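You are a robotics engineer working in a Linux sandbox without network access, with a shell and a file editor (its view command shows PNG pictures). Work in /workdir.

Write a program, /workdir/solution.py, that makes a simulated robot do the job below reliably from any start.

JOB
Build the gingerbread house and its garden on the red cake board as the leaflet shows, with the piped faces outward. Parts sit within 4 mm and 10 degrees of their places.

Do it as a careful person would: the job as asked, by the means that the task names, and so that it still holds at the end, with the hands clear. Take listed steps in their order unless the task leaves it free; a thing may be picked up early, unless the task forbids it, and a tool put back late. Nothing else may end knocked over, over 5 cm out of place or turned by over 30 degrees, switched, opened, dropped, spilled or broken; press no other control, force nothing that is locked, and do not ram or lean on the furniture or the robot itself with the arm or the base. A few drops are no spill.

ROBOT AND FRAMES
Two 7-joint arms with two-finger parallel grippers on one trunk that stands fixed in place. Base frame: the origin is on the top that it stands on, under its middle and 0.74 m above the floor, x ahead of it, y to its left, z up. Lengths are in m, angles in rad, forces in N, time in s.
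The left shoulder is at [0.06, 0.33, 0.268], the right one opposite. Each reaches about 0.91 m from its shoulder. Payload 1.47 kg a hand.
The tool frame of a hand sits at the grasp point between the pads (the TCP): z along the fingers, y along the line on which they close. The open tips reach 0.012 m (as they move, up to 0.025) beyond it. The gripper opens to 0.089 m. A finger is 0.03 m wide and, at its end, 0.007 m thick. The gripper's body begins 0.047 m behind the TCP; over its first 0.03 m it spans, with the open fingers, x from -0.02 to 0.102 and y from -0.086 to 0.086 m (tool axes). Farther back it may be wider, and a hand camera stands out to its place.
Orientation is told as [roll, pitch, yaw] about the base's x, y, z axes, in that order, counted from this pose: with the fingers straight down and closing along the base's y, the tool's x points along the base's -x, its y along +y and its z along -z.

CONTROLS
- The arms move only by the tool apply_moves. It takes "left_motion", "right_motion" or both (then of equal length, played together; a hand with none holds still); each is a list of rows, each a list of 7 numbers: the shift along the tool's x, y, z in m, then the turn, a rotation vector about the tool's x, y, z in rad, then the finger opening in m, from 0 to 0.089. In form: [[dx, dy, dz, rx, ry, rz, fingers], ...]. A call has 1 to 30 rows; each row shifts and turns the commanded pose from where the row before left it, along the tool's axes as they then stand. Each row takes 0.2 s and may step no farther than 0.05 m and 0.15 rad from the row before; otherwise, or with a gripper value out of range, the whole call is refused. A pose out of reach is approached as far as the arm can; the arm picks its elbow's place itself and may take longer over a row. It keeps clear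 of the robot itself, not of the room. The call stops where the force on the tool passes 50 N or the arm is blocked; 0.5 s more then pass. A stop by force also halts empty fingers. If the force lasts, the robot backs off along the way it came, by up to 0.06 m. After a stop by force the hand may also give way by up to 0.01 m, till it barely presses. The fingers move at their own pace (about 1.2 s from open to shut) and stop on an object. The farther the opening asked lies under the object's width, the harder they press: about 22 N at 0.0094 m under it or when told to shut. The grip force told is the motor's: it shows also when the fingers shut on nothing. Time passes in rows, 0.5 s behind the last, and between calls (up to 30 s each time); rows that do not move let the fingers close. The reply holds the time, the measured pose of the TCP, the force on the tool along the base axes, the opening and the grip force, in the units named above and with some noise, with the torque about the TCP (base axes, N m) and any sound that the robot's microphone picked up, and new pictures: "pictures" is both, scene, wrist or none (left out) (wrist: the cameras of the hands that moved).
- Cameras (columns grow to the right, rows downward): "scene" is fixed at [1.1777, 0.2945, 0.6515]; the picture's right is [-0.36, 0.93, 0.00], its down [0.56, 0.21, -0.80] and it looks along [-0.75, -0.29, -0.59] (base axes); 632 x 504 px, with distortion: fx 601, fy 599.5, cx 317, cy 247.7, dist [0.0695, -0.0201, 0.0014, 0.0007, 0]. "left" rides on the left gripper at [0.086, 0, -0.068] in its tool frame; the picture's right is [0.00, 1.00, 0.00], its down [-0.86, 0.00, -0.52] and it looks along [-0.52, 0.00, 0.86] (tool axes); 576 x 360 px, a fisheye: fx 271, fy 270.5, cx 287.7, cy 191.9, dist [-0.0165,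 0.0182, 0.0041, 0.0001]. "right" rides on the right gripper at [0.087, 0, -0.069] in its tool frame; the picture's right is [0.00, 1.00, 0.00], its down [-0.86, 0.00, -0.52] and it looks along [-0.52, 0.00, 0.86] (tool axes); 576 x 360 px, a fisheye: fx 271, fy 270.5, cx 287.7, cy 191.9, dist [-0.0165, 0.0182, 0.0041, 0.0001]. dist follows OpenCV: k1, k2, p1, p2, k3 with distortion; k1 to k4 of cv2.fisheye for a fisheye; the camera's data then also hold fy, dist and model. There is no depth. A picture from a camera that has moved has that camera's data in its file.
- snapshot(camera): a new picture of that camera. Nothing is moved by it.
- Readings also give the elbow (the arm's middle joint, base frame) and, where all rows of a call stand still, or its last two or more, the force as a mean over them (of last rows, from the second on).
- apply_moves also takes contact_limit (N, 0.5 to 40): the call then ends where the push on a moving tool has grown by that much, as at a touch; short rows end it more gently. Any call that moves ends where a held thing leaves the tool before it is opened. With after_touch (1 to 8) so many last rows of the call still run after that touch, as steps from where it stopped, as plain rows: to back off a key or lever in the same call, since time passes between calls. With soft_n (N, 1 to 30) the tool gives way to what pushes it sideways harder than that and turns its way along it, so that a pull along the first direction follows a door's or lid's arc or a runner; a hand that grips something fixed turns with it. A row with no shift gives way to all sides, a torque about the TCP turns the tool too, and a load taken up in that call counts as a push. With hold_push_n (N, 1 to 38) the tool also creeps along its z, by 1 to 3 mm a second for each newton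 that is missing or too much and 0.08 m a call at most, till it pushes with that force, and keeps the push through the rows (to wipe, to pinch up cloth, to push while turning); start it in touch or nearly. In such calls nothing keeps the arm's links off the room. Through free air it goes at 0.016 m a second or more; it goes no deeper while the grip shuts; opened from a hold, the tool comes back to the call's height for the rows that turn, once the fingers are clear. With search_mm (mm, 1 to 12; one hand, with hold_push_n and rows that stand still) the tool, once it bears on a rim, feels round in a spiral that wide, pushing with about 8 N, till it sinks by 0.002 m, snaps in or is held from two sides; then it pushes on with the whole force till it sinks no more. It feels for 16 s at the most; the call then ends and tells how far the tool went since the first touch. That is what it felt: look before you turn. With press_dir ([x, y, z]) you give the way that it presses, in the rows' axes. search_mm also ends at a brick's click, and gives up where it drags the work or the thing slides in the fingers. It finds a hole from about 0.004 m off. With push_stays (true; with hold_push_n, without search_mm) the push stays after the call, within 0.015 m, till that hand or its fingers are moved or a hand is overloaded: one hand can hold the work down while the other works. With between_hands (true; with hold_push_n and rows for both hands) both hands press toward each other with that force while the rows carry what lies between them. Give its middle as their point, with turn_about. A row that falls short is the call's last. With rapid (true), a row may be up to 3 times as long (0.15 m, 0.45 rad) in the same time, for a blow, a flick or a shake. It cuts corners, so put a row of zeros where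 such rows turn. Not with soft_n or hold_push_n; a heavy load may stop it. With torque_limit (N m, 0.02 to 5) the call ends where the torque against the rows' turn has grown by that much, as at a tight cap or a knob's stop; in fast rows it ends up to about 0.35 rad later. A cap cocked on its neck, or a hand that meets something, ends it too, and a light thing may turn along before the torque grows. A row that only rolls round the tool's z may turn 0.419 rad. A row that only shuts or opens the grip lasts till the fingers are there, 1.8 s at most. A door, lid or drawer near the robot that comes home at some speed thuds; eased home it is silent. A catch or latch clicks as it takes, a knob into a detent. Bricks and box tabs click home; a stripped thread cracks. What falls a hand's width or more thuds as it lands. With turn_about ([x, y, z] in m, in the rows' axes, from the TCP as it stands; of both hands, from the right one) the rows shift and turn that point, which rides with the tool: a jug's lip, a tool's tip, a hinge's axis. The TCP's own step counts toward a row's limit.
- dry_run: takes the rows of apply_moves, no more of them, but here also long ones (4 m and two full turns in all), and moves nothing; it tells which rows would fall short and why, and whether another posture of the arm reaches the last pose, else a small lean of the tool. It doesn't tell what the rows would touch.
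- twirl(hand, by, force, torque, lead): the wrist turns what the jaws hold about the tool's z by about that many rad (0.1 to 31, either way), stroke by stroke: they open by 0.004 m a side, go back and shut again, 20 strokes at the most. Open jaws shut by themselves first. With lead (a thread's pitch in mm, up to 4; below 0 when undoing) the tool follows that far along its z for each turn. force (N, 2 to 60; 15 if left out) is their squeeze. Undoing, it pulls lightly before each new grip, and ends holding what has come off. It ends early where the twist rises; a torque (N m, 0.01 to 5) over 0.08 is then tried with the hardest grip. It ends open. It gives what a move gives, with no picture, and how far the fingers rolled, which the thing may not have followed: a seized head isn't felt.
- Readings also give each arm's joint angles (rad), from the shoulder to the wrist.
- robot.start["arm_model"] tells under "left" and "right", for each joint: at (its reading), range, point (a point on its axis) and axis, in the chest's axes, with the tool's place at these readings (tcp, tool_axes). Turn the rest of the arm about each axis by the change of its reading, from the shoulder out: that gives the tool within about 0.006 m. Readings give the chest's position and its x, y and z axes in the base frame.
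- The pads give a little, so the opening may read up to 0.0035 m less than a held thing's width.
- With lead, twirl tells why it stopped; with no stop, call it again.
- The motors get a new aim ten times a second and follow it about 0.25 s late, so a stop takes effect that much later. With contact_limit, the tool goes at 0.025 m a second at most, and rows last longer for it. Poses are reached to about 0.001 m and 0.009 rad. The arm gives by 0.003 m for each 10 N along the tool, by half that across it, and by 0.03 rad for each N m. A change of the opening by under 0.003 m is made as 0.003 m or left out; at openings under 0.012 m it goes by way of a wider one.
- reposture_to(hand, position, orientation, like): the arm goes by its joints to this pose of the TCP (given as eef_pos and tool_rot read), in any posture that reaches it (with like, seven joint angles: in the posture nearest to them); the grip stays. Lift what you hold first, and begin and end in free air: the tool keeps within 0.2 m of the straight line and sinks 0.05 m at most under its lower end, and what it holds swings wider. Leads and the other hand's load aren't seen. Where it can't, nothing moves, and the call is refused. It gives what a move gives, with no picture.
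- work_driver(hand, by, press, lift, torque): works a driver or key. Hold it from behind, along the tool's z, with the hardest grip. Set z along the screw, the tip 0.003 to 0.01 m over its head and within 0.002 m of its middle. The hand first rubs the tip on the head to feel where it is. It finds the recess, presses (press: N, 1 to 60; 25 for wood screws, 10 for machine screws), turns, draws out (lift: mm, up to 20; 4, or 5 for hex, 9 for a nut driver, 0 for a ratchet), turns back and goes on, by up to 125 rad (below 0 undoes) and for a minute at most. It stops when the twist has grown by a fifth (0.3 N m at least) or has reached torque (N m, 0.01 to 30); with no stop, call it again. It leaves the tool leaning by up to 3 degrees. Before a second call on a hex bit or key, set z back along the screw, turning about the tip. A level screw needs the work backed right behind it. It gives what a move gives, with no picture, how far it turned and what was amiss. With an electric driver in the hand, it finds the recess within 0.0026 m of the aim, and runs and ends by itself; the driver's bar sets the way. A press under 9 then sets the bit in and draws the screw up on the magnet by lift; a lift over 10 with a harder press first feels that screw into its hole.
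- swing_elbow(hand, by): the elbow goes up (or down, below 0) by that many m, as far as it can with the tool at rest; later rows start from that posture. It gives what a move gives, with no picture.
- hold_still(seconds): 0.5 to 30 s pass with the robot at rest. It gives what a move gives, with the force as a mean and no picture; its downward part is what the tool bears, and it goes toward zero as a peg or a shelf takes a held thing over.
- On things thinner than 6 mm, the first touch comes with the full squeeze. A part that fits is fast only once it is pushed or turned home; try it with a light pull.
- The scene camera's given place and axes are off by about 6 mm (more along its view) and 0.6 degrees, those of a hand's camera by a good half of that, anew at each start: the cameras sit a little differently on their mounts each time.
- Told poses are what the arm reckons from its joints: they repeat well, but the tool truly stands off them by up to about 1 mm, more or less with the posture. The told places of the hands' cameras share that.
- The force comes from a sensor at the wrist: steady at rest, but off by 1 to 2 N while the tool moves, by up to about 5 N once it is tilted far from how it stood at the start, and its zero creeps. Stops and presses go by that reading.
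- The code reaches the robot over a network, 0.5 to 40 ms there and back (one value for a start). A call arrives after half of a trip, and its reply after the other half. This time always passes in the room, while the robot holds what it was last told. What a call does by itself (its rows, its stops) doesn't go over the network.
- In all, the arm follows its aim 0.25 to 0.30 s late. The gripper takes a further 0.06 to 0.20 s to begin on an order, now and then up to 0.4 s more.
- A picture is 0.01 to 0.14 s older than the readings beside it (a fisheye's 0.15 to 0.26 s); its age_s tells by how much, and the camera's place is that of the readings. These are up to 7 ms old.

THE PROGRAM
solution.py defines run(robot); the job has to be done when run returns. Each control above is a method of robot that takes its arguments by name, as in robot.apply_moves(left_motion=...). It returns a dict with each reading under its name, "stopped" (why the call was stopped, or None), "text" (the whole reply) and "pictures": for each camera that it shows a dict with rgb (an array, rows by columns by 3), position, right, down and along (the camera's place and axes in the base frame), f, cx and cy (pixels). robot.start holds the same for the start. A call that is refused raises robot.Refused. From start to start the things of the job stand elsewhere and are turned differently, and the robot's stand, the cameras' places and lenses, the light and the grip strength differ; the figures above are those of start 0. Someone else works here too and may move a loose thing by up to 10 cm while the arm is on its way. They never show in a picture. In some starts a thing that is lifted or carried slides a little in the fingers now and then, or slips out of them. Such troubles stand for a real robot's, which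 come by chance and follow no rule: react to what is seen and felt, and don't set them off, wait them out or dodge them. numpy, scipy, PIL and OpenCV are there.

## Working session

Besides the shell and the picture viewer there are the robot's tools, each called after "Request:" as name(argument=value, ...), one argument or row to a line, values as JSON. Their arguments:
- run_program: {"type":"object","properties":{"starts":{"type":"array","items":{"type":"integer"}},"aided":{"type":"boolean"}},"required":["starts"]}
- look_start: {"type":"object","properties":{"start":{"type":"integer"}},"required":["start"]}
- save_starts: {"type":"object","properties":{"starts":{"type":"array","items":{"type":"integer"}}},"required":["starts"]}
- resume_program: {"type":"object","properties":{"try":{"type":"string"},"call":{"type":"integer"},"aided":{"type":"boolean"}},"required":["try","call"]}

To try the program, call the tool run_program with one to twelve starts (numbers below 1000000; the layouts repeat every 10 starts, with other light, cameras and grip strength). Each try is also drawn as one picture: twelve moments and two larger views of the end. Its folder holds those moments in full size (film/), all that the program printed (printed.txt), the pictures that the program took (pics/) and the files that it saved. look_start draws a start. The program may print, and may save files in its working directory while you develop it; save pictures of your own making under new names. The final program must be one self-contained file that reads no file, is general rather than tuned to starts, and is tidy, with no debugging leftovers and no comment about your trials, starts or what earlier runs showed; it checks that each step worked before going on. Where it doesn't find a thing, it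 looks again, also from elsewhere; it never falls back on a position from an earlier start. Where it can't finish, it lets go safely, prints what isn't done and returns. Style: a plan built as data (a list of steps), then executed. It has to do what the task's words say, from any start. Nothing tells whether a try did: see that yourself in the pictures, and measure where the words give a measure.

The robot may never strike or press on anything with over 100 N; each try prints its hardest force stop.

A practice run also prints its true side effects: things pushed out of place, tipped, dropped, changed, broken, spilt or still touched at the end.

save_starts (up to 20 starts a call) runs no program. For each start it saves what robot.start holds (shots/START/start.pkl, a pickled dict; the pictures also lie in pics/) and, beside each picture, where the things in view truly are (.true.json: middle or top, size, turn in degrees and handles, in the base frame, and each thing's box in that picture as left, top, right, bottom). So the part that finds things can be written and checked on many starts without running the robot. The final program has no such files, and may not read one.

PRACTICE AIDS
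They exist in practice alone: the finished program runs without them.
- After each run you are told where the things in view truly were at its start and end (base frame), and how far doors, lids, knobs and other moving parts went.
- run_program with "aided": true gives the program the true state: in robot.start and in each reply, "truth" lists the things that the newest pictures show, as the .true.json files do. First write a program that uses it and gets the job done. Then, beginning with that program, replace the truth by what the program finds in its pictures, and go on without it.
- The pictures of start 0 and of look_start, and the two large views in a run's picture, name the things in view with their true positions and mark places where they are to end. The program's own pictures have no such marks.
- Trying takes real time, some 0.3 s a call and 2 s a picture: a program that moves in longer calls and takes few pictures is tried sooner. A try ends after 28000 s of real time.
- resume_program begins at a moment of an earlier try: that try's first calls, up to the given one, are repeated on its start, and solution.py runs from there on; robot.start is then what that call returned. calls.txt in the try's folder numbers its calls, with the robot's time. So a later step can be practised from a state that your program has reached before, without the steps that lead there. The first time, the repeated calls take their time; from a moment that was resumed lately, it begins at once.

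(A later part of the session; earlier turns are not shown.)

```bash
cd /workdir && cat src/d_arms.py src/e_plan.py src/z_debug.py
```

```text
# ---------------------------------------------------------------- the hands

UPPER_ARM, FOREARM, WRIST_OFFSET = 0.298, 0.351, 0.076
ARM_RADIUS = 56  # mm
WIDEST = 89  # the fingers' opening in mm
LIMB = Shape("black", [lathed([(45, -80), (90, -35), (90, 370), (45, 415)])], spacing=100)


def fingertip(opening):
    """How far the tips reach beyond the tool point, in mm."""
    return np.sqrt(55 ** 2 - (opening / 2 - 9) ** 2) - 30


@lru_cache(maxsize=None)
def hand_shape(opening):
    half, tip = opening / 2, fingertip(opening)
    finger = [box((-15.5, 15.5), (half, half + 7), (tip - 40, tip)),
              np.vstack([box((-9, 9), (half + 6, half + 7), (tip - 1,)),
                         box((-9, 9), (half + 6, half + 13), (tip - 48, tip - 8))]),
              np.vstack([box((-14, 14), (half + 3, half + 17), (tip - 42,)),
                         box((-14, 14), (half + 3, min(half + 50, 86)), (tip - 80, tip - 62))])]
    body = [np.vstack([box((-22, 22), (-54, 54), (-46,)), box((-38, 38), (-54, 54), (-150,))]),
            np.vstack([box((72, 105), (-14, 14), (-62, -95)), box((30, 35), (-14, 14), (-110, -130))]),
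            lathed([(48, -150), (48, -290)])]
    return Shape("black", finger + [piece * (1, -1, 1) for piece in finger] + body, spacing=6)


def downward(heading, lean=0.0):
    """The tool pointing down with its camera toward the heading, the fingers leaning that way."""
    return turn("z", heading) @ turn("x", 180) @ turn("y", lean)


def at_least(height, tool):
    """The pose, lifted to that height if it is lower."""
    return pose(position=(0, 0, max(0, height - tool[2, 3]))) @ tool


def between(start, end, share):
    return pose((start @ twist(np.r_[0, 0, 0, rotvec(inv(start) @ end) * share]))[:3, :3],
                start[:3, 3] + share * (end[:3, 3] - start[:3, 3]))


def apart(a, b):
    """The distance (mm) and the angle (degrees) between two poses."""
    return np.array([norm(a[:3, 3] - b[:3, 3]) / MM, norm(rotvec(inv(a) @ b)) / DEG])


def in_steps(poses, mm, degrees):
    """The poses after the first, with as many between them as keep each step that short."""
    steps = []
    for start, end in zip(poses, poses[1:]):
        count = max(1, int(np.ceil((apart(start, end) / (mm, degrees)).max())))
        steps += [between(start, end, (k + 1) / count) for k in range(count)]
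    return steps


def still_ahead(steps, tool, skip=1):
    """The steps that follow the one nearest to the tool; at least the last."""
    return steps[np.argmin([apart(tool, step).sum() for step in steps]) + skip:] or steps[-1:]


class Hitch(Exception):
    """A step did not go as planned."""


class Link:
    """The robot, with its newest readings."""

    def __init__(self, robot):
        self.robot, self.readings = robot, dict(robot.start)

    def call(self, control, **arguments):
        try:
            reply = getattr(self.robot, control)(**arguments)
        except self.robot.Refused as refusal:
            raise Hitch(f"{control} was refused: {refusal}") from refusal
        self.readings.update(reply)
        return reply


class Aim:
    """The commanded pose, from which rows count. It is never told, so it is filtered out of the readings."""
    SCATTER = np.diag([(0.3 * MM) ** 2] * 3 + [(0.3 * DEG) ** 2] * 3)

    def __init__(self, reading):
        self.pose, self.doubt = reading, 2 * self.SCATTER

    def advance(self, end):
        lever = np.eye(6)
        lever[:3, 3:] = np.cross(np.eye(3), end[:3, 3] - self.pose[:3, 3]).T
        self.pose, self.doubt = end, lever @ self.doubt @ lever.T + self.SCATTER / 100

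    def correct(self, reading):
        gain = self.doubt @ inv(self.doubt + self.SCATTER)
        miss = np.r_[reading[:3, 3] - self.pose[:3, 3], rotvec(reading @ inv(self.pose))]
        self.pose = about(self.pose[:3, 3], twist(gain @ miss)) @ self.pose
        self.doubt = self.doubt - gain @ self.doubt


class Arm:
    def __init__(self, link, side):
        self.link, self.side, self.camera = link, side, Camera()
        model = link.readings["arm_model"][side]
        self.shoulder = np.add(link.readings["chest position"], model["point"][0])
        self.sense = np.sign(model["axis"][0][2])
        self.bound = np.inf  # the bearing beyond which the shoulder is not to turn
        self.aim = Aim(self.told)
        self.error = np.eye(4)  # takes the told pose to the one that the camera sees
        self.opening = min(self.width, WIDEST)
        self.load, self.hold = None, np.eye(4)  # the part in the fingers and its pose in the tool's frame
        self.origin = None  # where the tool stood when it took the part

    def reading(self, name):
        return np.array(self.link.readings[f"{self.side}_{name}"])

    @property
    def told(self):
        return pose(Rotation.from_euler("xyz", self.reading("tool_rot")).as_matrix(),
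                    self.reading("eef_pos")) @ downward(180)

    @property
    def tool(self):
        return self.error @ self.told

    @property
    def width(self):
        return float(self.reading("width")) / MM

    @property
    def hand(self):
        return Body(hand_shape(round(self.width)), self.tool)

    @property
    def limbs(self):
        """Generous hulls round the upper arm and the forearm."""
        elbow = self.reading("elbow")
        return [Body(LIMB, pointing(elbow, joint)) for joint in self.skeleton(self.told)[[0, 2]]]

    def bearing(self, tool):
        x, y, _ = tool[:3, 3] - self.shoulder
        return np.arctan2(y, x)

    def wrist(self, tool):
        """The tool's tilt from straight down (a rotation vector) and its roll from the middle of its range."""
        axis = np.cross((0, 0, -1), tool[:3, 2])
        tilt = unit(axis) * np.arctan2(norm(axis), -tool[2, 2])
        level = twist(np.r_[0, 0, 0, -tilt]) @ tool
        return np.r_[tilt, (np.arctan2(level[1, 0], level[0, 0]) - self.bearing(tool) + np.pi) % (2 * np.pi) - np.pi]

    def sweep(self, *stops):
        """Poses round the shoulder through the stops, turning the wrist the way its range allows."""
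        wrists = [self.wrist(stop) for stop in stops]
        roll = -self.sense * self.reading("joint angles")[6]
        wrists[0][3] += 2 * np.pi * round((roll - wrists[0][3]) / (2 * np.pi))
        poses = [stops[0]]
        for start, end, first, last in zip(stops, stops[1:], wrists, wrists[1:]):
            swing = (self.bearing(end) - self.bearing(start)) / DEG
            unswung = about(self.shoulder, turn("z", -swing)) @ end
            for share in np.linspace(0, 1, 2 + int(max(norm(last - first) / 0.8, abs(swing) / 30)))[1:]:
                place = about(self.shoulder, turn("z", share * swing)) @ between(start, unswung, share)
                wrist = first + share * (last - first)
                heading = (self.bearing(place) + wrist[3]) / DEG
                poses.append(twist(np.r_[place[:3, 3], wrist[:3]]) @ downward(heading))
        return poses

    def skeleton(self, tool):
        """Shoulder, elbow, wrist, flange and tool point, with the elbow straight above the line to the wrist."""
        flange = tool @ shift(z=-247)
        wrist = moved(flange, WRIST_OFFSET * unit(moved(inv(flange), self.shoulder) * (1, 1, 0)))
        reach = wrist - self.shoulder
        along = (UPPER_ARM ** 2 - FOREARM ** 2 + reach @ reach) / (2 * norm(reach))
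        upward = np.sqrt(max(0, UPPER_ARM ** 2 - along ** 2)) * unit(np.cross(reach, np.cross((0, 0, 1), reach)))
        return np.array([self.shoulder, self.shoulder + along * unit(reach) + upward, wrist, flange[:3, 3], tool[:3, 3]])

    def outline(self, tool):
        """Points along the forearm and the hand."""
        joints = self.skeleton(tool)
        return np.vstack([along_segment(a, b, 0.03) for a, b in zip(joints[1:], joints[2:])])

    def stoop(self, tool):
        """How far the upper arm leans toward the hand, in radians."""
        _, elbow, wrist, _, _ = self.skeleton(tool) - self.shoulder
        return np.arctan2(elbow[:2] @ unit(wrist[:2]), elbow[2])

    def strain(self, tool):
        """How awkward a pose is: 0 when easy, 1 near the end of the reach or of the wrist's range,
        where the elbow begins to stand out behind the robot, or the camera to meet the other shoulder."""
        reach = norm(self.skeleton(tool)[2] - self.shoulder)
        outward = tool[:2, 2] @ unit((tool[:3, 3] - self.shoulder)[:2])
        leeway = norm((moved(tool, (0.1, 0, -0.07)) - self.shoulder * (1, -1, 1))[:2])
        excess = [(reach - 0.55) / 0.07, (-0.1 - self.stoop(tool)) / 0.2, (0.22 - leeway) / 0.1,
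                  (abs(self.wrist(tool)[3]) - 2.2) / 0.7, (outward - 0.5) / 0.4]
        return (np.maximum(excess, 0) ** 2).sum()

    def rows(self, poses):
        return [[*map(float, np.r_[step[:3, 3], rotvec(step)]), self.opening * MM]
                for step in (inv(a) @ b for a, b in zip([self.aim.pose] + poses, poses))]

    def reaches(self, poses):
        reply = self.link.call("dry_run", **{f"{self.side}_motion": self.rows(poses)})
        return "fall short" not in reply["text"]

    def follow(self, poses, mm=25, degrees=8, **options):
        """Moves through the poses in rows of at most that size. Tells whether it got to the end."""
        steps = in_steps([self.aim.pose] + [inv(self.error) @ p for p in poses], mm, degrees)
        for _ in range(len(steps) // 30 + 3):
            batch = steps[:30]
            stop = self.link.call("apply_moves", **{f"{self.side}_motion": self.rows(batch)}, **options)["stopped"]
            if self.load:
                self.load.pose = self.tool @ self.hold
            if not stop and (apart(self.told, batch[-1]) < 6).all():
                self.aim.advance(batch[-1])
                self.aim.correct(self.told)
                steps = steps[30:]
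            else:
                self.aim = Aim(self.told)
                grip_twitched = "left the tool" in (stop or "") and (not self.load or self.grips())
                if not grip_twitched:
                    break
                steps = in_steps([self.told] + still_ahead(steps, self.told), mm, degrees)
            if not steps:
                return True
        return False

    def feel(self, poses, mm=5, force=3.0):
        """Moves slowly and stops at a touch."""
        return self.follow(poses, mm, 4, contact_limit=force)

    def pause(self, **options):
        return self.link.call("apply_moves", **{f"{self.side}_motion": self.rows([self.aim.pose])}, **options)

    def set_fingers(self, *openings):
        for opening in (*openings, openings[-1]):
            self.opening = float(np.clip(opening, 0, WIDEST))
            self.pause()

    def grips(self):
        """Whether the fingers bear on something. A light grip drowns in the noise now and then, so it is read anew."""
        for _ in range(8):
            if self.reading("grip_force") > 0.35:
                return self.width > 3.5
            self.pause()
        return False

    def grasp(self, width, squeeze):
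        """Closes on something that wide; anew if the grip is slack, for the fingers never stop quite alike."""
        self.set_fingers(width - squeeze)
        for _ in range(4):
            if self.reading("grip_force") < 1.5:
                self.set_fingers(width + 12, width - squeeze)

    def pinch(self, width, squeeze, force):
        """Closes on something brittle. Fingers that meet a thing well short of their goal squeeze with full force,
        so they close a little farther each time, and the hand moves over where only one of them bears."""
        self.set_fingers(width + 6)
        unloaded = self.reading("contact_force")
        for opening in (width + 1.2, width + 0.2, *np.linspace(width - squeeze, width - 0.9, 20)):
            self.set_fingers(opening)
            push = (self.reading("contact_force") - unloaded) @ self.told[:3, 1]
            if opening < width and abs(push) < 0.8 and self.reading("grip_force") > force:
                return
            self.set_fingers(width + 6)
            if abs(push) > 0.4:
                self.follow([self.error @ self.aim.pose @ shift(y=np.clip(push / 2, -1, 1))])
        self.set_fingers(width - 0.9)

    def raise_elbow(self):
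        """Keeps the elbow above the line to the hand, where it is clear of the room."""
        sag = self.skeleton(self.told)[1, 2] - self.reading("elbow")[2]
        if sag > 0.012 and abs(self.reading("joint angles")[2]) > 0.3:
            self.link.call("swing_elbow", hand=self.side, by=float(sag))
            self.aim = Aim(self.told)

    def unwind(self, *ahead):
        """Takes the twist out of the upper arm, but for what keeps the shoulder within its bound here and on
        the way to the poses ahead; it follows the wrist, and a little its roll. The hand needs free air around it."""
        like, tools = self.reading("joint angles"), (self.told, *ahead)
        bearings = np.array([self.bearing(pose(position=self.skeleton(tool)[2])) for tool in tools])
        rolls = np.array([self.wrist(tool)[3] for tool in tools])
        skew = min(0, self.bound - (bearings - 0.14 * (rolls - rolls[0])).max())
        if skew or abs(like[2]) > 0.3:
            like[[0, 2, 4, 6]] = self.sense * np.array([bearings[0] + skew, -1.5 * skew, 0, -rolls[0]])
            like[1] = self.stoop(self.told) - 0.18
            self.link.call("reposture_to", hand=self.side, position=self.reading("eef_pos").tolist(),
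                           orientation=self.reading("tool_rot").tolist(), like=like.tolist())
            self.aim = Aim(self.told)


# ---------------------------------------------------------------- the plan

@dataclass(eq=False)
class Grip:
    tool: np.ndarray  # in the part's frame
    width: float
    cost: float


def grip(tips, heading, width, lean=0.0, cost=0.0):
    """A grip from above with the fingertips at that point of the part."""
    return Grip(shift(*tips) @ downward(heading, lean) @ shift(z=-fingertip(width)), width, cost + abs(lean) / 100)


def by_faces(height, cost=0.0):
    return [grip((0, 0, height + abs(lean) / 6), heading, 2 * HALF_THICK, lean, cost)
            for heading in (0, 180) for lean in (0, -15, 15)]


def by_edges(height, width):
    return [grip((0, 0, height), heading, width, lean) for heading in (-90, 90) for lean in (0, -15, 15)]


@dataclass(eq=False)
class Kind:
    """A kind of part: how to hold it, which turns leave it looking the same and how it may rest."""
    name: str
    grips: list
    squeeze: float  # mm by which the fingers are told to close under the part's width
    symmetries: tuple = (np.eye(4),)
    tilts: tuple = (0, 90, -90)
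    pinch: float = None  # the light grip in N for a brittle part


EITHER_WAY = (np.eye(4), turn("z", 180))
ANY_WAY = tuple(turn("z", a) for a in range(0, 360, 45))
DROP_GRIPS = [grip((ahead, 0, 7.5 + lean / 5), 0, 19.5, lean, cost)
              for ahead, lean, cost in ((0, 0, 0), (7, 15, 0), (8, 30, 0), (0, 15, 0.4), (0, 30, 0.6))]
KINDS = {
    GABLE: Kind("gable", by_faces(66), 4.5),
    SIDE: Kind("side panel", by_faces(28), 4.5),
    DOOR: Kind("door", [grip((0, -12.5, 13), -90, 30, -8), grip((0, -12.5, 13), 90, 30, 8)], 5),
    ROOF: Kind("roof panel", by_faces(38), 4.5, (np.eye(4), shift(z=66) @ turn("y", 180))),
    WAFER: Kind("wafer roll", [grip((0, 0, 5.5), 0, 18)], 0.75, EITHER_WAY, (0,), pinch=0.6),
    FORKED_TREE: Kind("forked tree", by_faces(38), 0.05, EITHER_WAY, pinch=1.4),
    POINTED_TREE: Kind("pointed tree", by_faces(67.5), 0.05, EITHER_WAY, pinch=1.4),
    FENCE: Kind("fence", by_edges(11, 60) + by_faces(12, 0.5), 4, EITHER_WAY),
    YELLOW_DROP: Kind("yellow drop", DROP_GRIPS, 3, ANY_WAY, (0, 90)),
    PURPLE_DROP: Kind("purple drop", DROP_GRIPS, 3, ANY_WAY, (0, 90)),
}


@dataclass(eq=False)
class Step:
    """Sets a part of this shape at a place on the board. The entry leads there, in the place's frame:
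    the part is measured in the fingers at its first pose and let go at its last."""
    name: str
    shape: Shape
    place: np.ndarray
    entry: tuple = (shift(z=24), shift(z=0.2))
    grips: list = None  # where the usual ones won't do
    onto: "Step" = None  # the step whose part this one slides down on


def on_board(x, y, heading=0, z=0):
    return shift(x, y, BOARD_TOP + z) @ turn("z", heading)


def on_hooks(side):
    return on_board(side * 57.3, MIDDLE, side * 90, 54.9) @ turn("x", ROOF_PITCH - 90) @ shift(y=-HALF_THICK)


ASKEW = (shift(z=70) @ turn("z", 30), shift(z=17) @ turn("z", 30), shift(z=15), shift(z=0.2))
FROM_FRONT = (shift(0, -10, 24), shift(0, -0.2, 18), shift(0, -0.2, 0.2))
ONTO_SLOPE = (shift(0, -12, 8), shift(0, -0.8, 3), shift(0, -0.8, 0.5))
# The finger under the second roof panel has to pass over the first one's upper edge.
OVER_RIDGE = tuple(offset @ turn("x", 12) for offset in ONTO_SLOPE[:2] + (shift(0, -0.8, 1.8),))
CROSSWISE = (shift(z=72), shift(z=0.2))
SIDES = (("left", -1), ("right", 1))
FORKS = {name: Step(f"{name} forked tree", FORKED_TREE, on_board(side * 100, MIDDLE)) for name, side in SIDES}

PLAN = [
    Step("front gable", GABLE, on_board(0, 0)),
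    Step("back gable", GABLE, on_board(0, 2 * MIDDLE, 180)),
    *[Step(f"{name} side panel", SIDE, on_board(side * 46.5, MIDDLE, side * 90), ASKEW) for name, side in SIDES],
    Step("door", DOOR, on_board(0, -8), FROM_FRONT),
    Step("right roof panel", ROOF, on_hooks(1), ONTO_SLOPE),
    Step("left roof panel", ROOF, on_hooks(-1), OVER_RIDGE, by_faces(52)),
    Step("wafer roll on the ridge", WAFER, on_board(0, MIDDLE, 90, 95), (shift(z=15), shift(z=0.6))),
    *FORKS.values(),
    *[Step(f"{name} pointed tree", POINTED_TREE, fork.place @ turn("z", 90), CROSSWISE, onto=fork)
      for name, fork in FORKS.items()],
    *[Step(f"{name} fence", FENCE, on_board(side * 90, -85)) for name, side in SIDES],
    Step("back left drop", YELLOW_DROP, on_board(-27, -48.2)),
    Step("back right drop", PURPLE_DROP, on_board(27, -48.2)),
    Step("front left drop", PURPLE_DROP, on_board(-27, -88.2)),
    Step("front right drop", YELLOW_DROP, on_board(27, -88.2)),
]
TRIES = 5  # for each step

# Where each hand waits and watches the board, and from where it measures the board first (board frame).
LOOKOUTS = {"right": shift(-190, -195, 150) @ downward(-128, -22), "left": shift(250, 50, 170) @ downward(5, -22)}
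ASIDE = {"right": shift(-20, -880, 200) @ downward(-120), "left": shift(560, 370, 280) @ downward(50)}  # base frame
SHOULDER_BOUND = -65  # turned farther (board frame), the left shoulder's housing would brush the leaflet
SEARCH_SPOTS = [(0, -60, 0), (0, 110, 0), (-230, -60, 0), (230, -60, 0), (-230, 90, 0), (230, 90, 0)]
SURVEYS = {"right": [(-60, -70, -110), (60, 20, -20), (-30, 80, 90), (-150, 0, 150)],
           "left": [(130, 20, 10), (60, -80, -70), (-80, -50, -150), (-60, 70, -220)]}




# ======== DEBUG
import pickle, time, traceback
np.set_printoptions(precision=2, suppress=True, linewidth=200)
_LOG = []; _S = {'n': 0, 't': 0.0, 'b': None, 'f': None, 'k': 0}
def _p(*a):
    print(f"[{_S['n']:3d} {_S['t']:6.1f}]", *a, file=_S['f'], flush=True)
def _six(M): return np.r_[M[:3, 3] / MM, rotvec(M) / DEG].round(1)
def _name(b): return KINDS[b.shape].name if b.shape in KINDS else b.shape.colour
_call = Link.call
def _call2(self, control, **a):
    try: r = _call(self, control, **a)
    except Hitch as e:
        _LOG.append((control, a, str(e))); _p('REFUSED', e); raise
    _LOG.append((control, a, r)); _S['n'] += 1; _S['t'] = r.get('time_s', _S['t'])
    if control == 'dry_run':
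        if 'every row' not in r['text']: _p('   dry', r['text'][:300])
    elif not a.get('pictures'):
        for h in ('left', 'right'):
            if h + '_motion' in a or a.get('hand') == h:
                B = inv(_S['b'].board.pose)
                _p('     ', control[:5], h[0], len(a.get(h + '_motion', [])), 'c%g' % a['contact_limit'] if 'contact_limit' in a else '', (moved(B, r[h + '_eef_pos']) / MM).round(1), 'q', np.round(r[h + '_joint angles'], 1),
                   'F', (B[:3, :3] @ r[h + '_contact_force']).round(1), 'w', round(r[h + '_width'] / MM, 1), r[h + '_grip_force'], ('TOUCH ' + r['stopped'][11:17] if 'as much as was asked' in r['stopped'] else r['stopped']) if r['stopped'] else '', {k: v for k, v in r.items() if k not in self.robot.start and not any(x in k for x in ('truth', 'joints allow', 'mean force', 'stopped in'))} or '')
    return r
Link.call = _call2
_fit = fit
def fit(views, bodies, scene, unknowns, reaches, *a, **k):
    t = time.process_time(); found = _S['found'] = _fit(views, bodies, scene, unknowns, reaches, *a, **k)
    if len(unknowns) == 1:
        if bodies[0].shape is not BOARD and unknowns[0].spread[1] < 2e-4: _p('   wide', np.r_[unknowns[0].total[:3] / MM, unknowns[0].total[3:] / DEG].round(1), '%.2f/%d' % agreement(found, bodies[0]))
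        elif bodies[0].shape is BOARD and (agreement(found, bodies[1])[0] < .7 or norm(unknowns[0].total[:3]) > 1e-3): _p('   BOARD', unknowns[0].total / MM, agreement(found, bodies[1]))
    elif any(b.shape is BOARD for b in bodies):
        _p('   fit', round(time.process_time() - t, 1), 's', ' '.join(str(np.r_[u.total[:3] / MM, u.total[3:] / DEG].round(1)[:3 if u.views else 6]) for u in unknowns[:4]),
           '|', ' '.join(_name(b)[:5] + ':' + ','.join('%.2f/%d' % agreement([m for m in found if m.view is v], b) for v in views) for b in bodies[1:3]))
    return found
def _wrap(name, after):
    f = getattr(Builder, name)
    def g(self, *a, **k):
        _S['b'] = self
        if name == 'carry_out': _p('STEP', a[0].name)
        try: r = f(self, *a, **k)
        except Hitch as e:
            if not hasattr(e, 'told'): e.told = 1; _p('HITCH in', name, e); print('@', _S['n'], name)
            raise
        if after: after(self, r, *a)
        return r
    setattr(Builder, name, g)
def _done(self, r, step, *a):
    if step in self.placed:
        part = self.placed[step]
        _p('PLACED', step.name)
_wrap('carry_out', _done)
_wrap('survey', lambda s, r: _p('SURVEY', _six(s.board.pose), [_six(c.mount) for c in (s.arms[0].camera, s.arms[1].camera, s.scene_camera)]))
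_wrap('choose', lambda s, m, *a: m and _p('  move', m.arm.side, _six(m.pick), _six(m.goal)))
for _n in ('pick', 'put', 'park', 'put_back', 'set_down'): _wrap(_n, None)
def _off(self, step):
    part = self.placed[step]
    return min((_six(inv(self.board.pose @ step.place @ pose(position=part.shape.centre)) @ part.pose @ s @ pose(position=part.shape.centre)) for s in KINDS[part.shape].symmetries), key=norm)
_V = []
def _ins(s, f):
    _p('  INSPECT', ' '.join('%s:%.2f/%d/%.1f/%.0f' % (KINDS[k.shape].name[:3], a, n, norm(o[:3]), norm(o[3:])) for k, a, n, o in _V))
    for k, a, n, o in _V:
        if k not in s.placed: _p('AMISS', k.name, a, n, o); print('AMISS', _S['n'], k.name)
    _V.clear()
_wrap('inspect', _ins)
_wrap('find', lambda s, r, p: _p('  FOUND', _name(p), _six(inv(s.board.pose) @ p.pose)))
_locate = locate
def locate(views, part, *a):
    t = time.process_time(); r = _locate(views, part, *a); _p('   locate', round(time.process_time() - t, 1), 's', r, _six(inv(_S['b'].board.pose) @ part.pose)); return r
_photo = Builder.photograph
def _photo2(self, *a, **k):
    views = _photo(self, *a, **k)
    _LOG[-1][1]['state'] = dict(board=self.board.pose, tray=self.tray.pose, poses=[p.pose for p in self.parts], loads=[self.parts.index(x.load) if x.load else None for x in self.arms],
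                                mounts=[v.camera.mount for v in views], placed={s.name: self.parts.index(p) for s, p in self.placed.items()},
                                by=[f.name for f in traceback.extract_stack()[-6:-1]])
    return views
Builder.photograph = _photo2
_run = run
def run(robot):
    _S['f'] = open('log.txt', 'w'); t = time.time()
    try: _run(robot)
    except Exception:
        _p(traceback.format_exc()); print(traceback.format_exc()[-60:])
    finally:
        if type(robot).__name__ != 'Fake': pickle.dump((robot.start, _LOG), open('log.pkl', 'wb'))
        print('real', round(time.time() - t), 'cpu', round(time.process_time()))
```

```bash
cd /workdir && cat src/a_geometry.py src/b_kit.py
```

```text
"""Builds the gingerbread house and its garden on the cake board, in the leaflet's order.

Every thing is modelled as convex pieces. The same models are fitted to the pictures to find
where things are, and checked against the hands to choose grasps and paths.
"""
from contextlib import suppress
from dataclasses import dataclass
from functools import lru_cache
from itertools import product

import cv2
import numpy as np
from scipy.ndimage import map_coordinates
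from scipy.spatial import ConvexHull
from scipy.spatial.distance import cdist
from scipy.spatial.transform import Rotation

MM = 0.001
DEG = np.pi / 180
inv = np.linalg.inv
norm = np.linalg.norm


# ---------------------------------------------------------------- poses and solids

def pose(rotation=np.eye(3), position=(0, 0, 0)):
    matrix = np.eye(4)
    matrix[:3, :3] = rotation
    matrix[:3, 3] = position
    return matrix


def shift(x=0.0, y=0.0, z=0.0):
    """A translation, given in millimetres."""
    return pose(position=np.array([x, y, z]) * MM)


def turn(axis, degrees):
    return twist(np.r_[0, 0, 0, np.eye(3)["xyz".index(axis)] * degrees * DEG])


def twist(vector):
    """The pose with this translation and rotation vector."""
    return pose(cv2.Rodrigues(np.array(vector[3:6], float))[0], vector[:3])


def rotvec(matrix):
    return Rotation.from_matrix(matrix[:3, :3]).as_rotvec()


def moved(matrix, points):
    return np.asarray(points) @ matrix[:3, :3].T + matrix[:3, 3]


def unit(vectors):
    return vectors / (norm(vectors, axis=-1, keepdims=True) + 1e-12)


def about(point, matrix):
    """The same motion, carried out about the given point."""
    return pose(position=point) @ matrix @ pose(position=-np.asarray(point))


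def pointing(start, end):
    """A pose at the start with its z toward the end."""
    return twist(np.r_[start, np.pi * unit(unit(end - start) + (0, 0, 1))])


def box(xs, ys, zs):
    return np.array(list(product(xs, ys, zs)), float)


def along_segment(a, b, spacing):
    count = max(1, int(round(norm(b - a) / spacing)))
    return a + np.outer((np.arange(count) + 0.5) / count, b - a)


class Shape:
    """A solid of convex pieces (corner lists in mm), with lines of piping on it."""

    def __init__(self, colour, pieces, piping=(), spacing=3.0):
        self.colour = colour
        self.pieces = pieces = [np.array(piece, float) * MM for piece in pieces]
        self.corners = np.vstack(pieces)
        self.low, self.high = self.corners.min(0), self.corners.max(0)
        self.centre = (self.low + self.high) / 2
        self.radius = norm(self.corners - self.centre, axis=1).max()
        self.middles = np.array([(p.min(0) + p.max(0)) / 2 for p in pieces])
        self.radii = np.array([norm(p - m, axis=1).max() for p, m in zip(pieces, self.middles)])
        faces, edges = [], []
        for piece in pieces:
            hull = ConvexHull(piece)
            faces.append(np.unique(hull.equations.round(7), axis=0))
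            for face, neighbours in enumerate(hull.neighbors):
                for corner, other in enumerate(neighbours):
                    normals = hull.equations[[face, other], :3]
                    if other > face and normals[0] @ normals[1] < 0.9999:
                        a, b = piece[np.delete(hull.simplices[face], corner)]
                        edges += [(p, unit(b - a), *normals) for p in along_segment(a, b, spacing * MM)]
        most = max(map(len, faces))
        self.planes = np.array([np.resize(planes, (most, 4)) for planes in faces])
        self.edges = np.array(edges)  # point, tangent and the two faces' normals
        self.points = np.vstack([self.corners, self.edges[:, 0]])
        strokes = [(a, b) for line in piping for a, b in zip(line[:-1] * MM, line[1:] * MM)]
        self.piping = np.array([(p, unit(b - a)) for a, b in strokes
                                for p in along_segment(a, b, 4 * MM)]).reshape(-1, 2, 3)

    def cast(self, origin, rays):
        """How far each unit ray goes until it meets the solid."""
        depth = np.full(len(rays), np.inf)
        offsets = self.middles - origin
        ray, piece = np.nonzero((offsets ** 2).sum(1) - (rays @ offsets.T) ** 2 < self.radii ** 2)
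        slope = np.einsum("pkj,pj->pk", self.planes[piece, :, :3], rays[ray]) + 1e-15
        reach = -(self.planes @ np.r_[origin, 1])[piece] / slope
        enter = np.where(slope < 0, reach, -np.inf).max(1)
        hit = (enter > 0) & (enter < np.where(slope > 0, reach, np.inf).min(1))
        np.minimum.at(depth, ray[hit], enter[hit])
        return depth

    def distance(self, points, limit):
        """Each point's distance from the solid (negative inside), up to the limit."""
        result = np.full(len(points), limit)
        near = np.nonzero(((points > self.low - limit) & (points < self.high + limit)).all(1))[0]
        point, piece = np.nonzero(norm(points[near, None] - self.middles, axis=2) < self.radii + limit)
        planes = self.planes[piece]
        height = np.einsum("pkj,pj->pk", planes[..., :3], points[near[point]]) + planes[..., 3]
        np.minimum.at(result, near[point], height.max(1))
        return result


@dataclass(eq=False)
class Body:
    """A shape at a pose in the base frame."""
    shape: Shape
    pose: np.ndarray

    @property
    def centre(self):
        return moved(self.pose, self.shape.centre)

    @property
    def points(self):
        return moved(self.pose, self.shape.points)


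def gap(body, others, limit=0.01):
    """The least distance between a body and the others, up to the limit."""
    least = limit
    for other in others:
        if norm(body.centre - other.centre) < body.shape.radius + other.shape.radius + limit:
            relative = inv(other.pose) @ body.pose
            least = min(least, other.shape.distance(moved(relative, body.shape.points), limit).min(),
                        body.shape.distance(moved(inv(relative), other.shape.points), limit).min())
    return least


def cast(bodies, origin, rays):
    """The index of the body that each ray meets first (-1 for none), and how far off."""
    depth, index = np.full(len(rays), np.inf), np.full(len(rays), -1)
    for number, body in enumerate(bodies):
        offset = body.centre - origin
        near = np.nonzero(offset @ offset - (rays @ offset) ** 2 < body.shape.radius ** 2)[0]
        if len(near):
            reach = body.shape.cast(moved(inv(body.pose), origin), rays[near] @ body.pose[:3, :3])
            closer = reach < depth[near]
            depth[near[closer]], index[near[closer]] = reach[closer], number
    return index, depth


# ---------------------------------------------------------------- the kit (millimetres)
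# Board frame: origin on the table under the board's middle, x along it, y toward its back.
# Part frame: origin in the middle of the foot, x along a biscuit, its piped face toward -y.

TRAY_TOP, BOARD_TOP, HALF_THICK, ROOF_PITCH = 10, 22, 3.5, 35
MIDDLE = 42.4  # y of the house's middle; its front gable stands at y = 0


def mirrored(points):
    return [(-x, z) for x, z in points]


def pair(points):
    return [points, mirrored(points)]


def symmetric(half):
    return half + mirrored(half)[::-1]


def arc(z, radius, start, stop):
    return [(radius * np.cos(a), z + radius * np.sin(a)) for a in np.arange(start, stop + 1, 30) * DEG]


def window(left, right, low, high):
    return [(left, low), (right, low), (right, high), (left, high), (left, low)]


def biscuit(colour, outlines, lines, piped_faces=(-1,)):
    pieces = [[(x, y, z) for x, z in outline for y in (-HALF_THICK, HALF_THICK)] for outline in outlines]
    piping = [np.array([(x, face * (HALF_THICK + 0.4), z) for x, z in line])
              for line in lines for face in piped_faces]
    return Shape(colour, pieces, piping)


def lathed(profile):
    return [(r * np.cos(a), r * np.sin(a), z) for r, z in profile for a in np.arange(0, 360, 20) * DEG]


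def bead(x, y, length, heading=0, floor=BOARD_TOP):
    section = symmetric([(3, 0), (3, 5.5), (1.2, 8)])
    corners = [(end, across, z) for across, z in section for end in (-length / 2, length / 2)]
    return moved(turn("z", heading), corners) + (x, y, floor)


def slot(x, y, length, heading=0, floor=BOARD_TOP):
    dx, dy, _ = moved(turn("z", heading), (0, 6.9, 0))
    return [bead(x + side * dx, y + side * dy, length, heading, floor) for side in (-1, 1)]


def ring(x, y):
    section = [(13.7 + 3 * np.cos(a), 0, 2.4 + 3 * np.sin(a)) for a in np.arange(-45, 226, 45) * DEG]
    return [np.vstack([moved(turn("z", a + step), section) for step in (0, 22.5)]) + (x, y, BOARD_TOP)
            for a in np.arange(0, 360, 22.5)]


def icing_guides():
    pieces = [bead(0, 6.9, 80), bead(0, -15, 24), *slot(0, 2 * MIDDLE, 64)]
    for side in (-1, 1):
        pieces += [bead(side * 31.2, -6.9, 17.6), *slot(side * 46.5, MIDDLE, 48, 90), *slot(side * 90, -85, 48),
                   *slot(side * 82, MIDDLE, 16), *slot(side * 118, MIDDLE, 16),
                   *ring(side * 27, -48.2), *ring(side * 27, -88.2)]
        stops = [(53.4, 0), (53.4, 2 * MIDDLE), (18.4, -10), (68.6, MIDDLE), (131.4, MIDDLE),
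                 (56.6, -85), (123.4, -85)]
        pieces += [bead(side * x, y, 10, 90) for x, y in stops]
    return Shape("white", pieces, spacing=5)


def tree(outlines):
    chevrons = [[(7, 20), (14.5, 15), (22, 17)], [(7, 34), (12, 29), (17, 31)], [(7, 48.5), (9.7, 44), (12, 46)]]
    return biscuit("green", outlines, [line for chevron in chevrons for line in pair(chevron)], (-1, 1))


GABLE = biscuit("ginger",
                [symmetric([(50, 0), (50, 60), (0, 95)]),
                 *pair([(50, 43), (60.2, 44.6), (57.3, 54.9), (50, 60)]),
                 *pair([(60.2, 44.6), (68.4, 57), (61.9, 61.4), (57.3, 54.9)])],
                [arc(66, 10, 0, 360), *pair(window(25, 41, 20, 40))])
SIDE = biscuit("ginger", [window(-38, 38, 0, 52)],
               pair(window(8, 28, 16, 38)) + pair([(18, 18), (18, 36)]) + pair([(10, 27), (26, 27)]))
ROOF = biscuit("ginger", [window(-57.5, 57.5, 0, 66)],
               [[(-50 + 6.25 * k, z + sign * 9 * (k % 2 == 0)) for k in range(17)]
                for z in (15, 33, 51) for sign in (-1, 1)])
DOOR = biscuit("chocolate", [[(-15, 0), (15, 0)] + arc(31, 15, 0, 180)],
               [[(11, 8)] + arc(31, 11, 0, 180) + [(-11, 8)]])
POSTS = (-21.9, -7.3, 7.3, 21.9)
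FENCE = biscuit("ginger", [window(-30, 30, 0, 26.5)] + [[(x - 7.3, 26.5), (x + 7.3, 26.5), (x, 33.5)] for x in POSTS],
                [[(-27, 19), (27, 19)]] + [[(x, 11), (x, 28)] for x in POSTS], (-1, 1))
FORKED_TREE = tree([window(-4, 4, 0, 40), *pair([(4, 0), (28, 0), (28, 8), (8.8, 66), (5.5, 66), (4, 63)])])
POINTED_TREE = tree([symmetric([(4, 40.5), (4, 76.8), (1.5, 84)]),
                     *pair([(5.5, 0), (28, 0), (28, 8), (4, 76.8), (4, 3)])])
WAFER = Shape("wafer", [[(z, x, y + 9) for x, y, z in lathed([(9, -55), (9, 55)])]], spacing=5)
YELLOW_DROP, PURPLE_DROP = (Shape(colour, [lathed([(10, 0), (9.7, 14), (6, 21.5)])])
                            for colour in ("yellow", "purple"))
BOARD = Shape("red", [box((-140, 140), (-110, 110), (TRAY_TOP, BOARD_TOP))], spacing=8)
GUIDES = icing_guides()
TRAY = Shape("teal", [box((-386, 386), (-186, 149), (0, TRAY_TOP))], spacing=25)
TABLE = Shape("grey", [box((-480, 520), (-290, 300), (-30, 0))], spacing=100)
LEAFLET_TOP = (300, 290)  # y and z of its upper edge
LEAFLET = Shape("grey", [[(x, y, z) for x in (-280, 300) for y, z in ((165, 0), (400, 0), (400, 290), LEAFLET_TOP)]],
                spacing=30)

# How the kit is packed on its tray: shape, x, y and the length of its rack.
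PACKING = [(DOOR, -340, 40, 22), (WAFER, 0, -165, 0),
           (PURPLE_DROP, -250, -155, 0), (YELLOW_DROP, -190, -155, 0),
           (PURPLE_DROP, 190, -155, 0), (YELLOW_DROP, 250, -155, 0)]
PACKING += [(shape, side * x, y, rack) for side in (-1, 1) for shape, x, y, rack in (
    (GABLE, 235, 105, 80), (ROOF, 235, 40, 80), (SIDE, 205, -25, 54),
    (FORKED_TREE, 305, -25, 42), (POINTED_TREE, 295, -90, 42), (FENCE, 200, -90, 42))]
RACKS = Shape("teal", [piece for _, x, y, rack in PACKING if rack for piece in slot(x, y, rack, floor=TRAY_TOP)],
              spacing=10)
```

```bash
cd /workdir && cat src/c_vision.py; cat lg lr; cat dev/sub.py
```

```text
# ---------------------------------------------------------------- seeing

# Hue in degrees and how far a thing's hue may lie from it.
HUES = {"red": (-4, 14), "ginger": (22, 12), "wafer": (42, 14), "yellow": (45, 12),
        "green": (115, 40), "teal": (187, 35)}
EDGE_LOSS = 0.35  # pixels by which the blur eats into an outline
COARSEST = 2.2 * MM  # piping is lost where a pixel covers more of a face than this


def ramp(value, zero, one):
    return np.clip((value - zero) / (one - zero), 0, 1)


def likeness(rgb, colour):
    """How much each pixel looks like the colour, from 0 to 1."""
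    red, green, blue = np.moveaxis(rgb, -1, 0)
    a, b, value = red - (green + blue) / 2, (green - blue) * 0.866, np.maximum(np.maximum(red, green), blue)
    saturation = np.hypot(a, b) / (value + 15)
    if colour == "white":
        return ramp(saturation, 0.5, 0.12) * ramp(value, 35, 65)
    if colour == "chocolate":
        return ramp(value, 110, 70) * ramp(a / (value + 15), 0, 0.15)
    if colour == "purple":
        return ramp((blue - green) / (value + 15), 0.06, 0.2)
    hue, spread = HUES[colour]
    off = np.abs((np.arctan2(b, a) / DEG - hue + 180) % 360 - 180)
    return ramp(off, 1.4 * spread, 0.5 * spread) * ramp(saturation, 0.18, 0.38)


class Camera:
    """What is learnt about a camera: how it sits on its mount."""

    def __init__(self):
        self.mount = np.eye(4)


class View:
    """One picture, with the robot's bodies as they stood when it was taken, for they hide things."""

    def __init__(self, picture, camera, robot):
        self.lens, self.camera, self.robot = picture, camera, robot
        u, _, vt = np.linalg.svd(np.array([picture["right"], picture["down"], picture["along"]]).T)
        self.told = pose(u @ vt, picture["position"])
        self.raw = np.asarray(picture["rgb"], np.float32)
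        self.size = np.array(self.raw.shape[1::-1])
        self.focal = np.array([picture["f"], picture.get("fy", picture["f"])])
        self.middle = np.array([picture["cx"], picture["cy"]])
        self.fisheye = picture.get("model") == "fisheye"

    @property
    def pose(self):
        return self.told @ self.camera.mount

    def distort(self, ideal):
        k = self.lens.get("dist", np.zeros(5))
        r2 = (ideal ** 2).sum(-1, keepdims=True)
        if self.fisheye:
            return ideal * (1 + r2 * (k[0] + r2 * (k[1] + r2 * (k[2] + r2 * k[3]))))
        r2, skew = np.minimum(r2, 2), np.array([k[3], k[2]])
        return ideal * (1 + r2 * (k[0] + r2 * (k[1] + r2 * k[4])) + 2 * (ideal @ skew)[..., None]) + r2 * skew

    def project(self, points):
        local = moved(inv(self.pose), points)
        if self.fisheye:
            aside = norm(local[..., :2], axis=-1, keepdims=True) + 1e-12
            ideal = local[..., :2] / aside * np.arctan2(aside, local[..., 2:])
        else:
            ideal = local[..., :2] / np.maximum(local[..., 2:], 1e-3)
        return self.distort(ideal) * self.focal + self.middle

    def rays(self, pixels):
        seen = (pixels - self.middle) / self.focal
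        ideal = seen
        for _ in range(5):
            ideal = ideal + seen - self.distort(ideal)
        aside = norm(ideal, axis=-1, keepdims=True) + 1e-12
        ahead = aside / np.tan(aside) if self.fisheye else np.ones_like(aside)
        return unit(np.concatenate([ideal, ahead], -1)) @ self.pose[:3, :3].T

    def inside(self, pixels, margin=3):
        framed = ((pixels > margin) & (pixels < self.size - 1 - margin)).all(-1)
        return framed & (norm((pixels - self.middle) / self.focal, axis=-1) < 1.05)

    def cast(self, bodies, pixels):
        return cast(bodies + self.robot, self.pose[:3, 3], self.rays(pixels))

    def colours(self, pixels):
        spots = [pixels[..., 1], pixels[..., 0]]
        return np.stack([map_coordinates(self.raw[..., c], spots, order=1, mode="nearest") for c in range(3)], -1)

    def on_level(self, pixels, height):
        origin, rays = self.pose[:3, 3], self.rays(pixels)
        return origin + rays * (height - origin[2]) / np.minimum(rays[..., 2:], -1e-3)


class Marks:
    """The points of a body's outline and piping that a view should show."""

    def __init__(self, view, body, scene):
        self.view, self.body = view, body
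        shape, eye = body.shape, moved(inv(body.pose), view.pose[:3, 3])
        facing = np.einsum("nj,nfj->nf", unit(eye - shape.edges[:, 0]), shape.edges[:, 2:])
        outline = shape.edges[facing[:, 0] * facing[:, 1] < 0, :2]
        sight = eye - shape.piping[:, 0]
        squareness = unit(sight)[:, 1] * np.sign(shape.piping[:, 0, 1])
        piping = shape.piping[squareness > np.maximum(0.25, norm(sight, axis=1) / view.focal[0] / COARSEST)]
        self.lines = np.concatenate([outline, piping])
        self.piped = np.arange(len(self.lines)) >= len(outline)
        self.keep(view.inside(self.in_picture()[0]))
        pixels, normals = self.in_picture()
        bodies = [body] + [other for other in scene if other is not body]
        (ahead, depth_ahead), (behind, depth_behind) = (view.cast(bodies, pixels + s * normals) for s in (1, -1))
        self.lines[ahead == 0, 1] *= -1  # the normals now point out of the body
        beyond = np.where(ahead == 0, behind, ahead)
        unlike = np.array([{other.shape.colour, shape.colour} not in ({shape.colour}, {"ginger", "wafer"})
                           for other in bodies + view.robot] + [True])
        distance = norm(self.lines[:, 0] - eye, axis=1)
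        free = np.where(ahead == 0, depth_behind, depth_ahead) > distance * (1 - 4 / view.focal[0])
        edge = ((ahead == 0) != (behind == 0)) & unlike[beyond] & free
        self.keep(np.where(self.piped, (ahead == 0) & (behind == 0), edge))

    def keep(self, chosen):
        self.lines, self.piped = self.lines[chosen], self.piped[chosen]

    @property
    def points(self):
        return moved(self.body.pose, self.lines[:, 0])

    def in_picture(self):
        pixels = self.view.project(self.points)
        along = self.view.project(moved(self.body.pose, self.lines[:, 0] + 1e-4 * self.lines[:, 1])) - pixels
        return pixels, unit(along)[:, ::-1] * (1, -1)

    def search(self, reach):
        """Looks across each mark, so many pixels either way, for its edge or line of icing."""
        pixels, self.normals = self.in_picture()
        steps = np.arange(-2 * reach - 6, 2 * reach + 7) / 2
        spots = pixels[:, None] + steps[:, None] * self.normals[:, None]
        along = 0.6 * self.normals[:, None, ::-1] * (1, -1)
        rgb = (self.view.colours(spots + along) + self.view.colours(spots - along)) / 2

        def at(profile, offset):
            return profile[:, 6 + offset:profile.shape[1] - 6 + offset]

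        like, pale = likeness(rgb, self.body.shape.colour), rgb.min(-1)
        if self.body.shape is WAFER:  # its lit side may be burnt out to white
            like = np.maximum(like, ramp(rgb[..., 0], 215, 245))
        leaving = (np.max([at(like, k) for k in (-2, -4, -6)], axis=0) - (at(like, 3) + at(like, 6)) / 2).clip(0)
        change = norm(at(rgb, 1) - at(rgb, -1) + at(rgb, 2) - at(rgb, -2), axis=-1)
        ridge = (at(pale, 0) - np.maximum(at(pale, -5), at(pale, 5))) / (at(pale, 0) + 10)
        strength = np.where(self.piped[:, None], ramp(ridge, 0.02, 0.25), leaving)
        peak = np.where(self.piped[:, None], at(pale, -1) + at(pale, 0) + at(pale, 1), change)
        crest = (peak[:, 1:-1] >= peak[:, :-2]) & (peak[:, 1:-1] > peak[:, 2:])
        offsets = steps[7:-7]
        strength = strength[:, 1:-1] * crest
        best = np.argmax(strength * np.sqrt(peak[:, 1:-1]) * np.exp(-(offsets / reach) ** 2), axis=1)
        rows = np.arange(len(best))
        before, top, after = (peak[rows, best + k] for k in range(3))
        offset = offsets[best] + ((after - before) / (4 * np.abs(2 * top - before - after) + 1e-6)).clip(-0.3, 0.3)
        self.found = pixels + (offset + EDGE_LOSS * ~self.piped)[:, None] * self.normals
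        self.strength = ramp(strength[rows, best], 0.15, 0.6)

    def misses(self):
        """How far each mark lies from what was found, in pixels."""
        return ((self.view.project(self.points) - self.found) * self.normals).sum(1)

    def slopes(self):
        """How the misses grow as the marks move in the room."""
        pixels = self.view.project(self.points[:, None] + 1e-5 * np.eye(4, 3))
        return np.einsum("nkj,nj->nk", pixels[:, :3] - pixels[:, 3:], self.normals) / 1e-5


class Unknown:
    """A small rigid motion to be fitted: of bodies, of views, of both together, or of a camera on its mount.

    The spreads (mm along and degrees about the frame's axes) tell how large it may well be."""

    def __init__(self, frame, mm, degrees, bodies=(), views=(), camera=None):
        self.frame, self.bodies, self.views, self.camera = frame, bodies, views, camera
        self.spread = np.r_[np.ones(3) * mm * MM, np.ones(3) * degrees * DEG] + 1e-9
        self.total = np.zeros(6)

    def columns(self, marks, slopes):
        sign = (marks.body in self.bodies) - (marks.view in self.views or marks.view.camera is self.camera)
        if not sign:
            return np.zeros((len(slopes), 6))
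        frame = marks.view.pose if self.camera else self.frame
        local = slopes @ frame[:3, :3]
        return sign * np.hstack([local, np.cross(moved(inv(frame), marks.points), local)])

    def advance(self, step):
        self.total += step
        if self.camera:
            self.camera.mount = self.camera.mount @ twist(step)
            return
        motion = self.frame @ twist(step) @ inv(self.frame)
        self.frame = motion @ self.frame
        for body in self.bodies:
            body.pose = motion @ body.pose
        for view in self.views:
            view.told = motion @ view.told


def fit(views, bodies, scene, unknowns, reaches):
    """Adjusts the unknowns till the bodies' marks lie on the pictures' edges. Returns the marks."""
    prior = np.concatenate([unknown.spread for unknown in unknowns]) ** -2.0
    for reach in reaches:
        found = [Marks(view, body, scene) for view in views for body in bodies]
        found = [marks for marks in found if len(marks.lines)]
        for marks in found:
            marks.search(reach)
        for tolerance in (reach, reach / 2, reach / 3, reach / 4):
            normal = np.diag(prior)
            pull = prior * np.concatenate([unknown.total for unknown in unknowns])
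            for marks in found:
                misses, slopes = marks.misses(), marks.slopes()
                jacobian = np.hstack([unknown.columns(marks, slopes) for unknown in unknowns])
                weights = marks.strength / (1 + (misses / tolerance) ** 2)
                normal += jacobian.T @ (jacobian * weights[:, None])
                pull += jacobian.T @ (misses * weights)
            for unknown, step in zip(unknowns, -np.linalg.solve(normal, pull).reshape(-1, 6)):
                unknown.advance(step)
    return found


def agreement(found, body):
    """The share of a body's marks that the pictures bear out, and the number of its marks."""
    hits = [(marks.strength > 0.2) & (np.abs(marks.misses()) < 1.3) for marks in found if marks.body is body]
    return (np.concatenate(hits).mean(), sum(map(len, hits))) if hits else (0.0, 0)


def board_guess(views, headings):
    """The board's rough pose: its pattern is sought in a map, as from above, of what looks red and what teal."""
    cell, half = 4, 200

    def grid(xs, ys):
        return np.stack(np.broadcast_arrays(xs, ys[:, None], BOARD_TOP + 2), -1) * MM

    table = grid(np.arange(-100, 1100, cell), np.arange(-700, 700, cell))
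    redness = np.zeros(table.shape[:2], np.float32)
    for view in views:
        pixels = view.project(table)
        rgb = view.colours(pixels)
        redness += (likeness(rgb, "red") - likeness(rgb, "teal")) * view.inside(pixels)
    spots = grid(*[np.arange(-half, half + 1, cell)] * 2)
    outside = (np.abs(spots) - BOARD.high)[..., :2].max(-1)
    iced = GUIDES.distance(spots.reshape(-1, 3), 2 * MM).reshape(outside.shape) < MM
    pattern = (2 * (outside < 0) - (outside < 20 * MM) - 3 * iced).astype(np.float32)
    matches = []
    for heading in headings:
        turned = cv2.warpAffine(pattern, cv2.getRotationMatrix2D((half / cell,) * 2, -float(heading), 1), pattern.shape)
        _, score, _, (column, row) = cv2.minMaxLoc(cv2.matchTemplate(redness, turned, cv2.TM_CCORR))
        matches.append((score, shift(*table[row, column, :2] / MM + half) @ turn("z", heading)))
    return max(matches, key=lambda match: match[0])[1]


def silhouette(view, body):
    mask = np.zeros(view.size[::-1], np.uint8)
    for piece in body.shape.pieces:
        corners = view.project(moved(body.pose, piece)).clip(-999, 1999) * 8
        cv2.fillConvexPoly(mask, cv2.convexHull(corners.astype(np.int32)), 1, shift=3)
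    return mask


def stray_patches(view, part, others):
    """The largest patches of the part's colour, on the tray or near where it was, that no other thing accounts for."""
    mask = likeness(cv2.GaussianBlur(view.raw, (0, 0), 1), part.shape.colour) > 0.5
    pixels = np.argwhere(mask)[:, ::-1]
    expected = np.array([body.shape for body in others + view.robot] + [None])[view.cast(others, pixels)[0]]
    near = norm((view.on_level(pixels, 0) - part.centre)[:, :2], axis=1) < 0.2
    known = np.zeros(mask.shape, np.uint8)
    known[mask] = ~(np.isin(expected, [TRAY, RACKS, BOARD, GUIDES]) | near & (expected == TABLE))
    stray = (mask & (cv2.dilate(known, np.ones((5, 5))) == 0)).astype(np.uint8)
    stray = cv2.morphologyEx(cv2.morphologyEx(stray, cv2.MORPH_OPEN, np.ones((3, 3))), cv2.MORPH_CLOSE, np.ones((7, 7)))
    count, labels, stats, _ = cv2.connectedComponentsWithStats(stray)
    return [labels == k for k in 1 + np.argsort(-stats[1:, cv2.CC_STAT_AREA])[:3] if stats[k, cv2.CC_STAT_AREA] > 30]


def settle(body, others):
    """Moves a body up or down till it rests on the others."""
    high = moved(shift(z=300), body.shape.points[::3] @ body.pose[:3, :3].T + body.pose[:3, 3])
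    origin = body.centre + (0, 0, 100)
    _, depth = cast(others, origin, unit(high - origin))
    fall = min((depth - norm(high - origin, axis=1)).min(), high[:, 2].min())
    body.pose = shift(z=300 - fall / MM) @ body.pose


def resting_poses(view, patch, shape, tilts, others):
    """The few ways for a shape to rest that match the patch best."""
    middle, scored = np.argwhere(patch).mean(0)[::-1], []
    ground = [body for body in others if body.shape in (TABLE, TRAY, BOARD)]
    for tilt in tilts:
        body = Body(shape, turn("x", tilt))
        for _ in range(3):
            body.pose = pose(position=view.on_level(middle, body.centre[2]) - body.centre) @ body.pose
            settle(body, ground)
        for heading in range(0, 360, 15):
            guess = Body(shape, about(body.centre, turn("z", heading)) @ body.pose)
            moments = cv2.moments(silhouette(view, guess))
            drawn = np.array([moments["m10"], moments["m01"]]) / max(moments["m00"], 1)
            guess.pose[:3, 3] += view.on_level(middle, body.centre[2]) - view.on_level(drawn, body.centre[2])
            mask = silhouette(view, guess) > 0
            scored.append((np.count_nonzero(mask & patch) / np.count_nonzero(mask | patch), guess.pose))
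    return [guess for overlap, guess in sorted(scored, key=lambda item: -item[0])[:6] if overlap > 0.3]


def locate(views, part, tilts, scene):
    """Looks for a part where it was last, else anywhere about the tray, and puts it where the pictures
    bear it out best. Tells how well they do."""
    def trial(guess):
        part.pose = guess
        loose = Unknown(pose(position=part.centre), (5, 5, 1), (2, 2, 8), [part])
        share, count = agreement(fit(views, [part], scene, [loose], (10, 6, 3)), part)
        return (share - 0.4) * np.sqrt(count), share * (count > 15), part.pose

    results = [trial(part.pose)]
    if results[0][0] < 2:
        others = [body for body in scene if body is not part]
        guesses = [guess for view in views for patch in stray_patches(view, part, others)
                   for guess in resting_poses(view, patch, part.shape, tilts, others)]
        results += map(trial, guesses)
    _, share, part.pose = max(results, key=lambda result: result[0])
    return share

#!/bin/bash
# lg run from to
sed -n "/$2/,/${3:-HITCH}/p" /workdir/runs/$1/log.txt | sed 's/ q \[[^]]*\]//; s/  */ /g; s/apply //' | cut -c1-${W:-230}
#!/bin/bash
# lr run first last : log lines by call number
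awk -v a=$2 -v b=$3 '{ if (match($0,/^\[ *[0-9]+/)) n=substr($0,2,RLENGTH-1)+0; if (n>=a && n<=b) print }' /workdir/runs/$1/log.txt | grep -v -E '^  |^$|Traceback' | sed "$([ -n "$Q" ] || echo 's/ q \[[^]]*\]//;') s/  */ /g; s/apply //; s/\[ /[/g; s/ \]/]/g; s/^\[\([0-9]*\) [0-9.]*\]/\1/; s/fit .* \(\[[^]]*\] |\)/fit \1/" | cut -c1-${W:-200}
def sub(f,a,b,n=1):
    import glob
    f=glob.glob(f'/workdir/src/{f}_*.py')[0] if len(f)==1 else f
    s=open(f).read(); assert a in s,(f,a); open(f,'w').write(s.replace(a,b) if n==0 else s.replace(a,b,n))
def cut(f,a,b,new):
    """replaces from a up to (not including) b"""
    import glob
    f=glob.glob(f'/workdir/src/{f}_*.py')[0] if len(f)==1 else f
    s=open(f).read(); i=s.index(a); j=s.index(b,i+1) if b else len(s); open(f,'w').write(s[:i]+new+s[j:])
```

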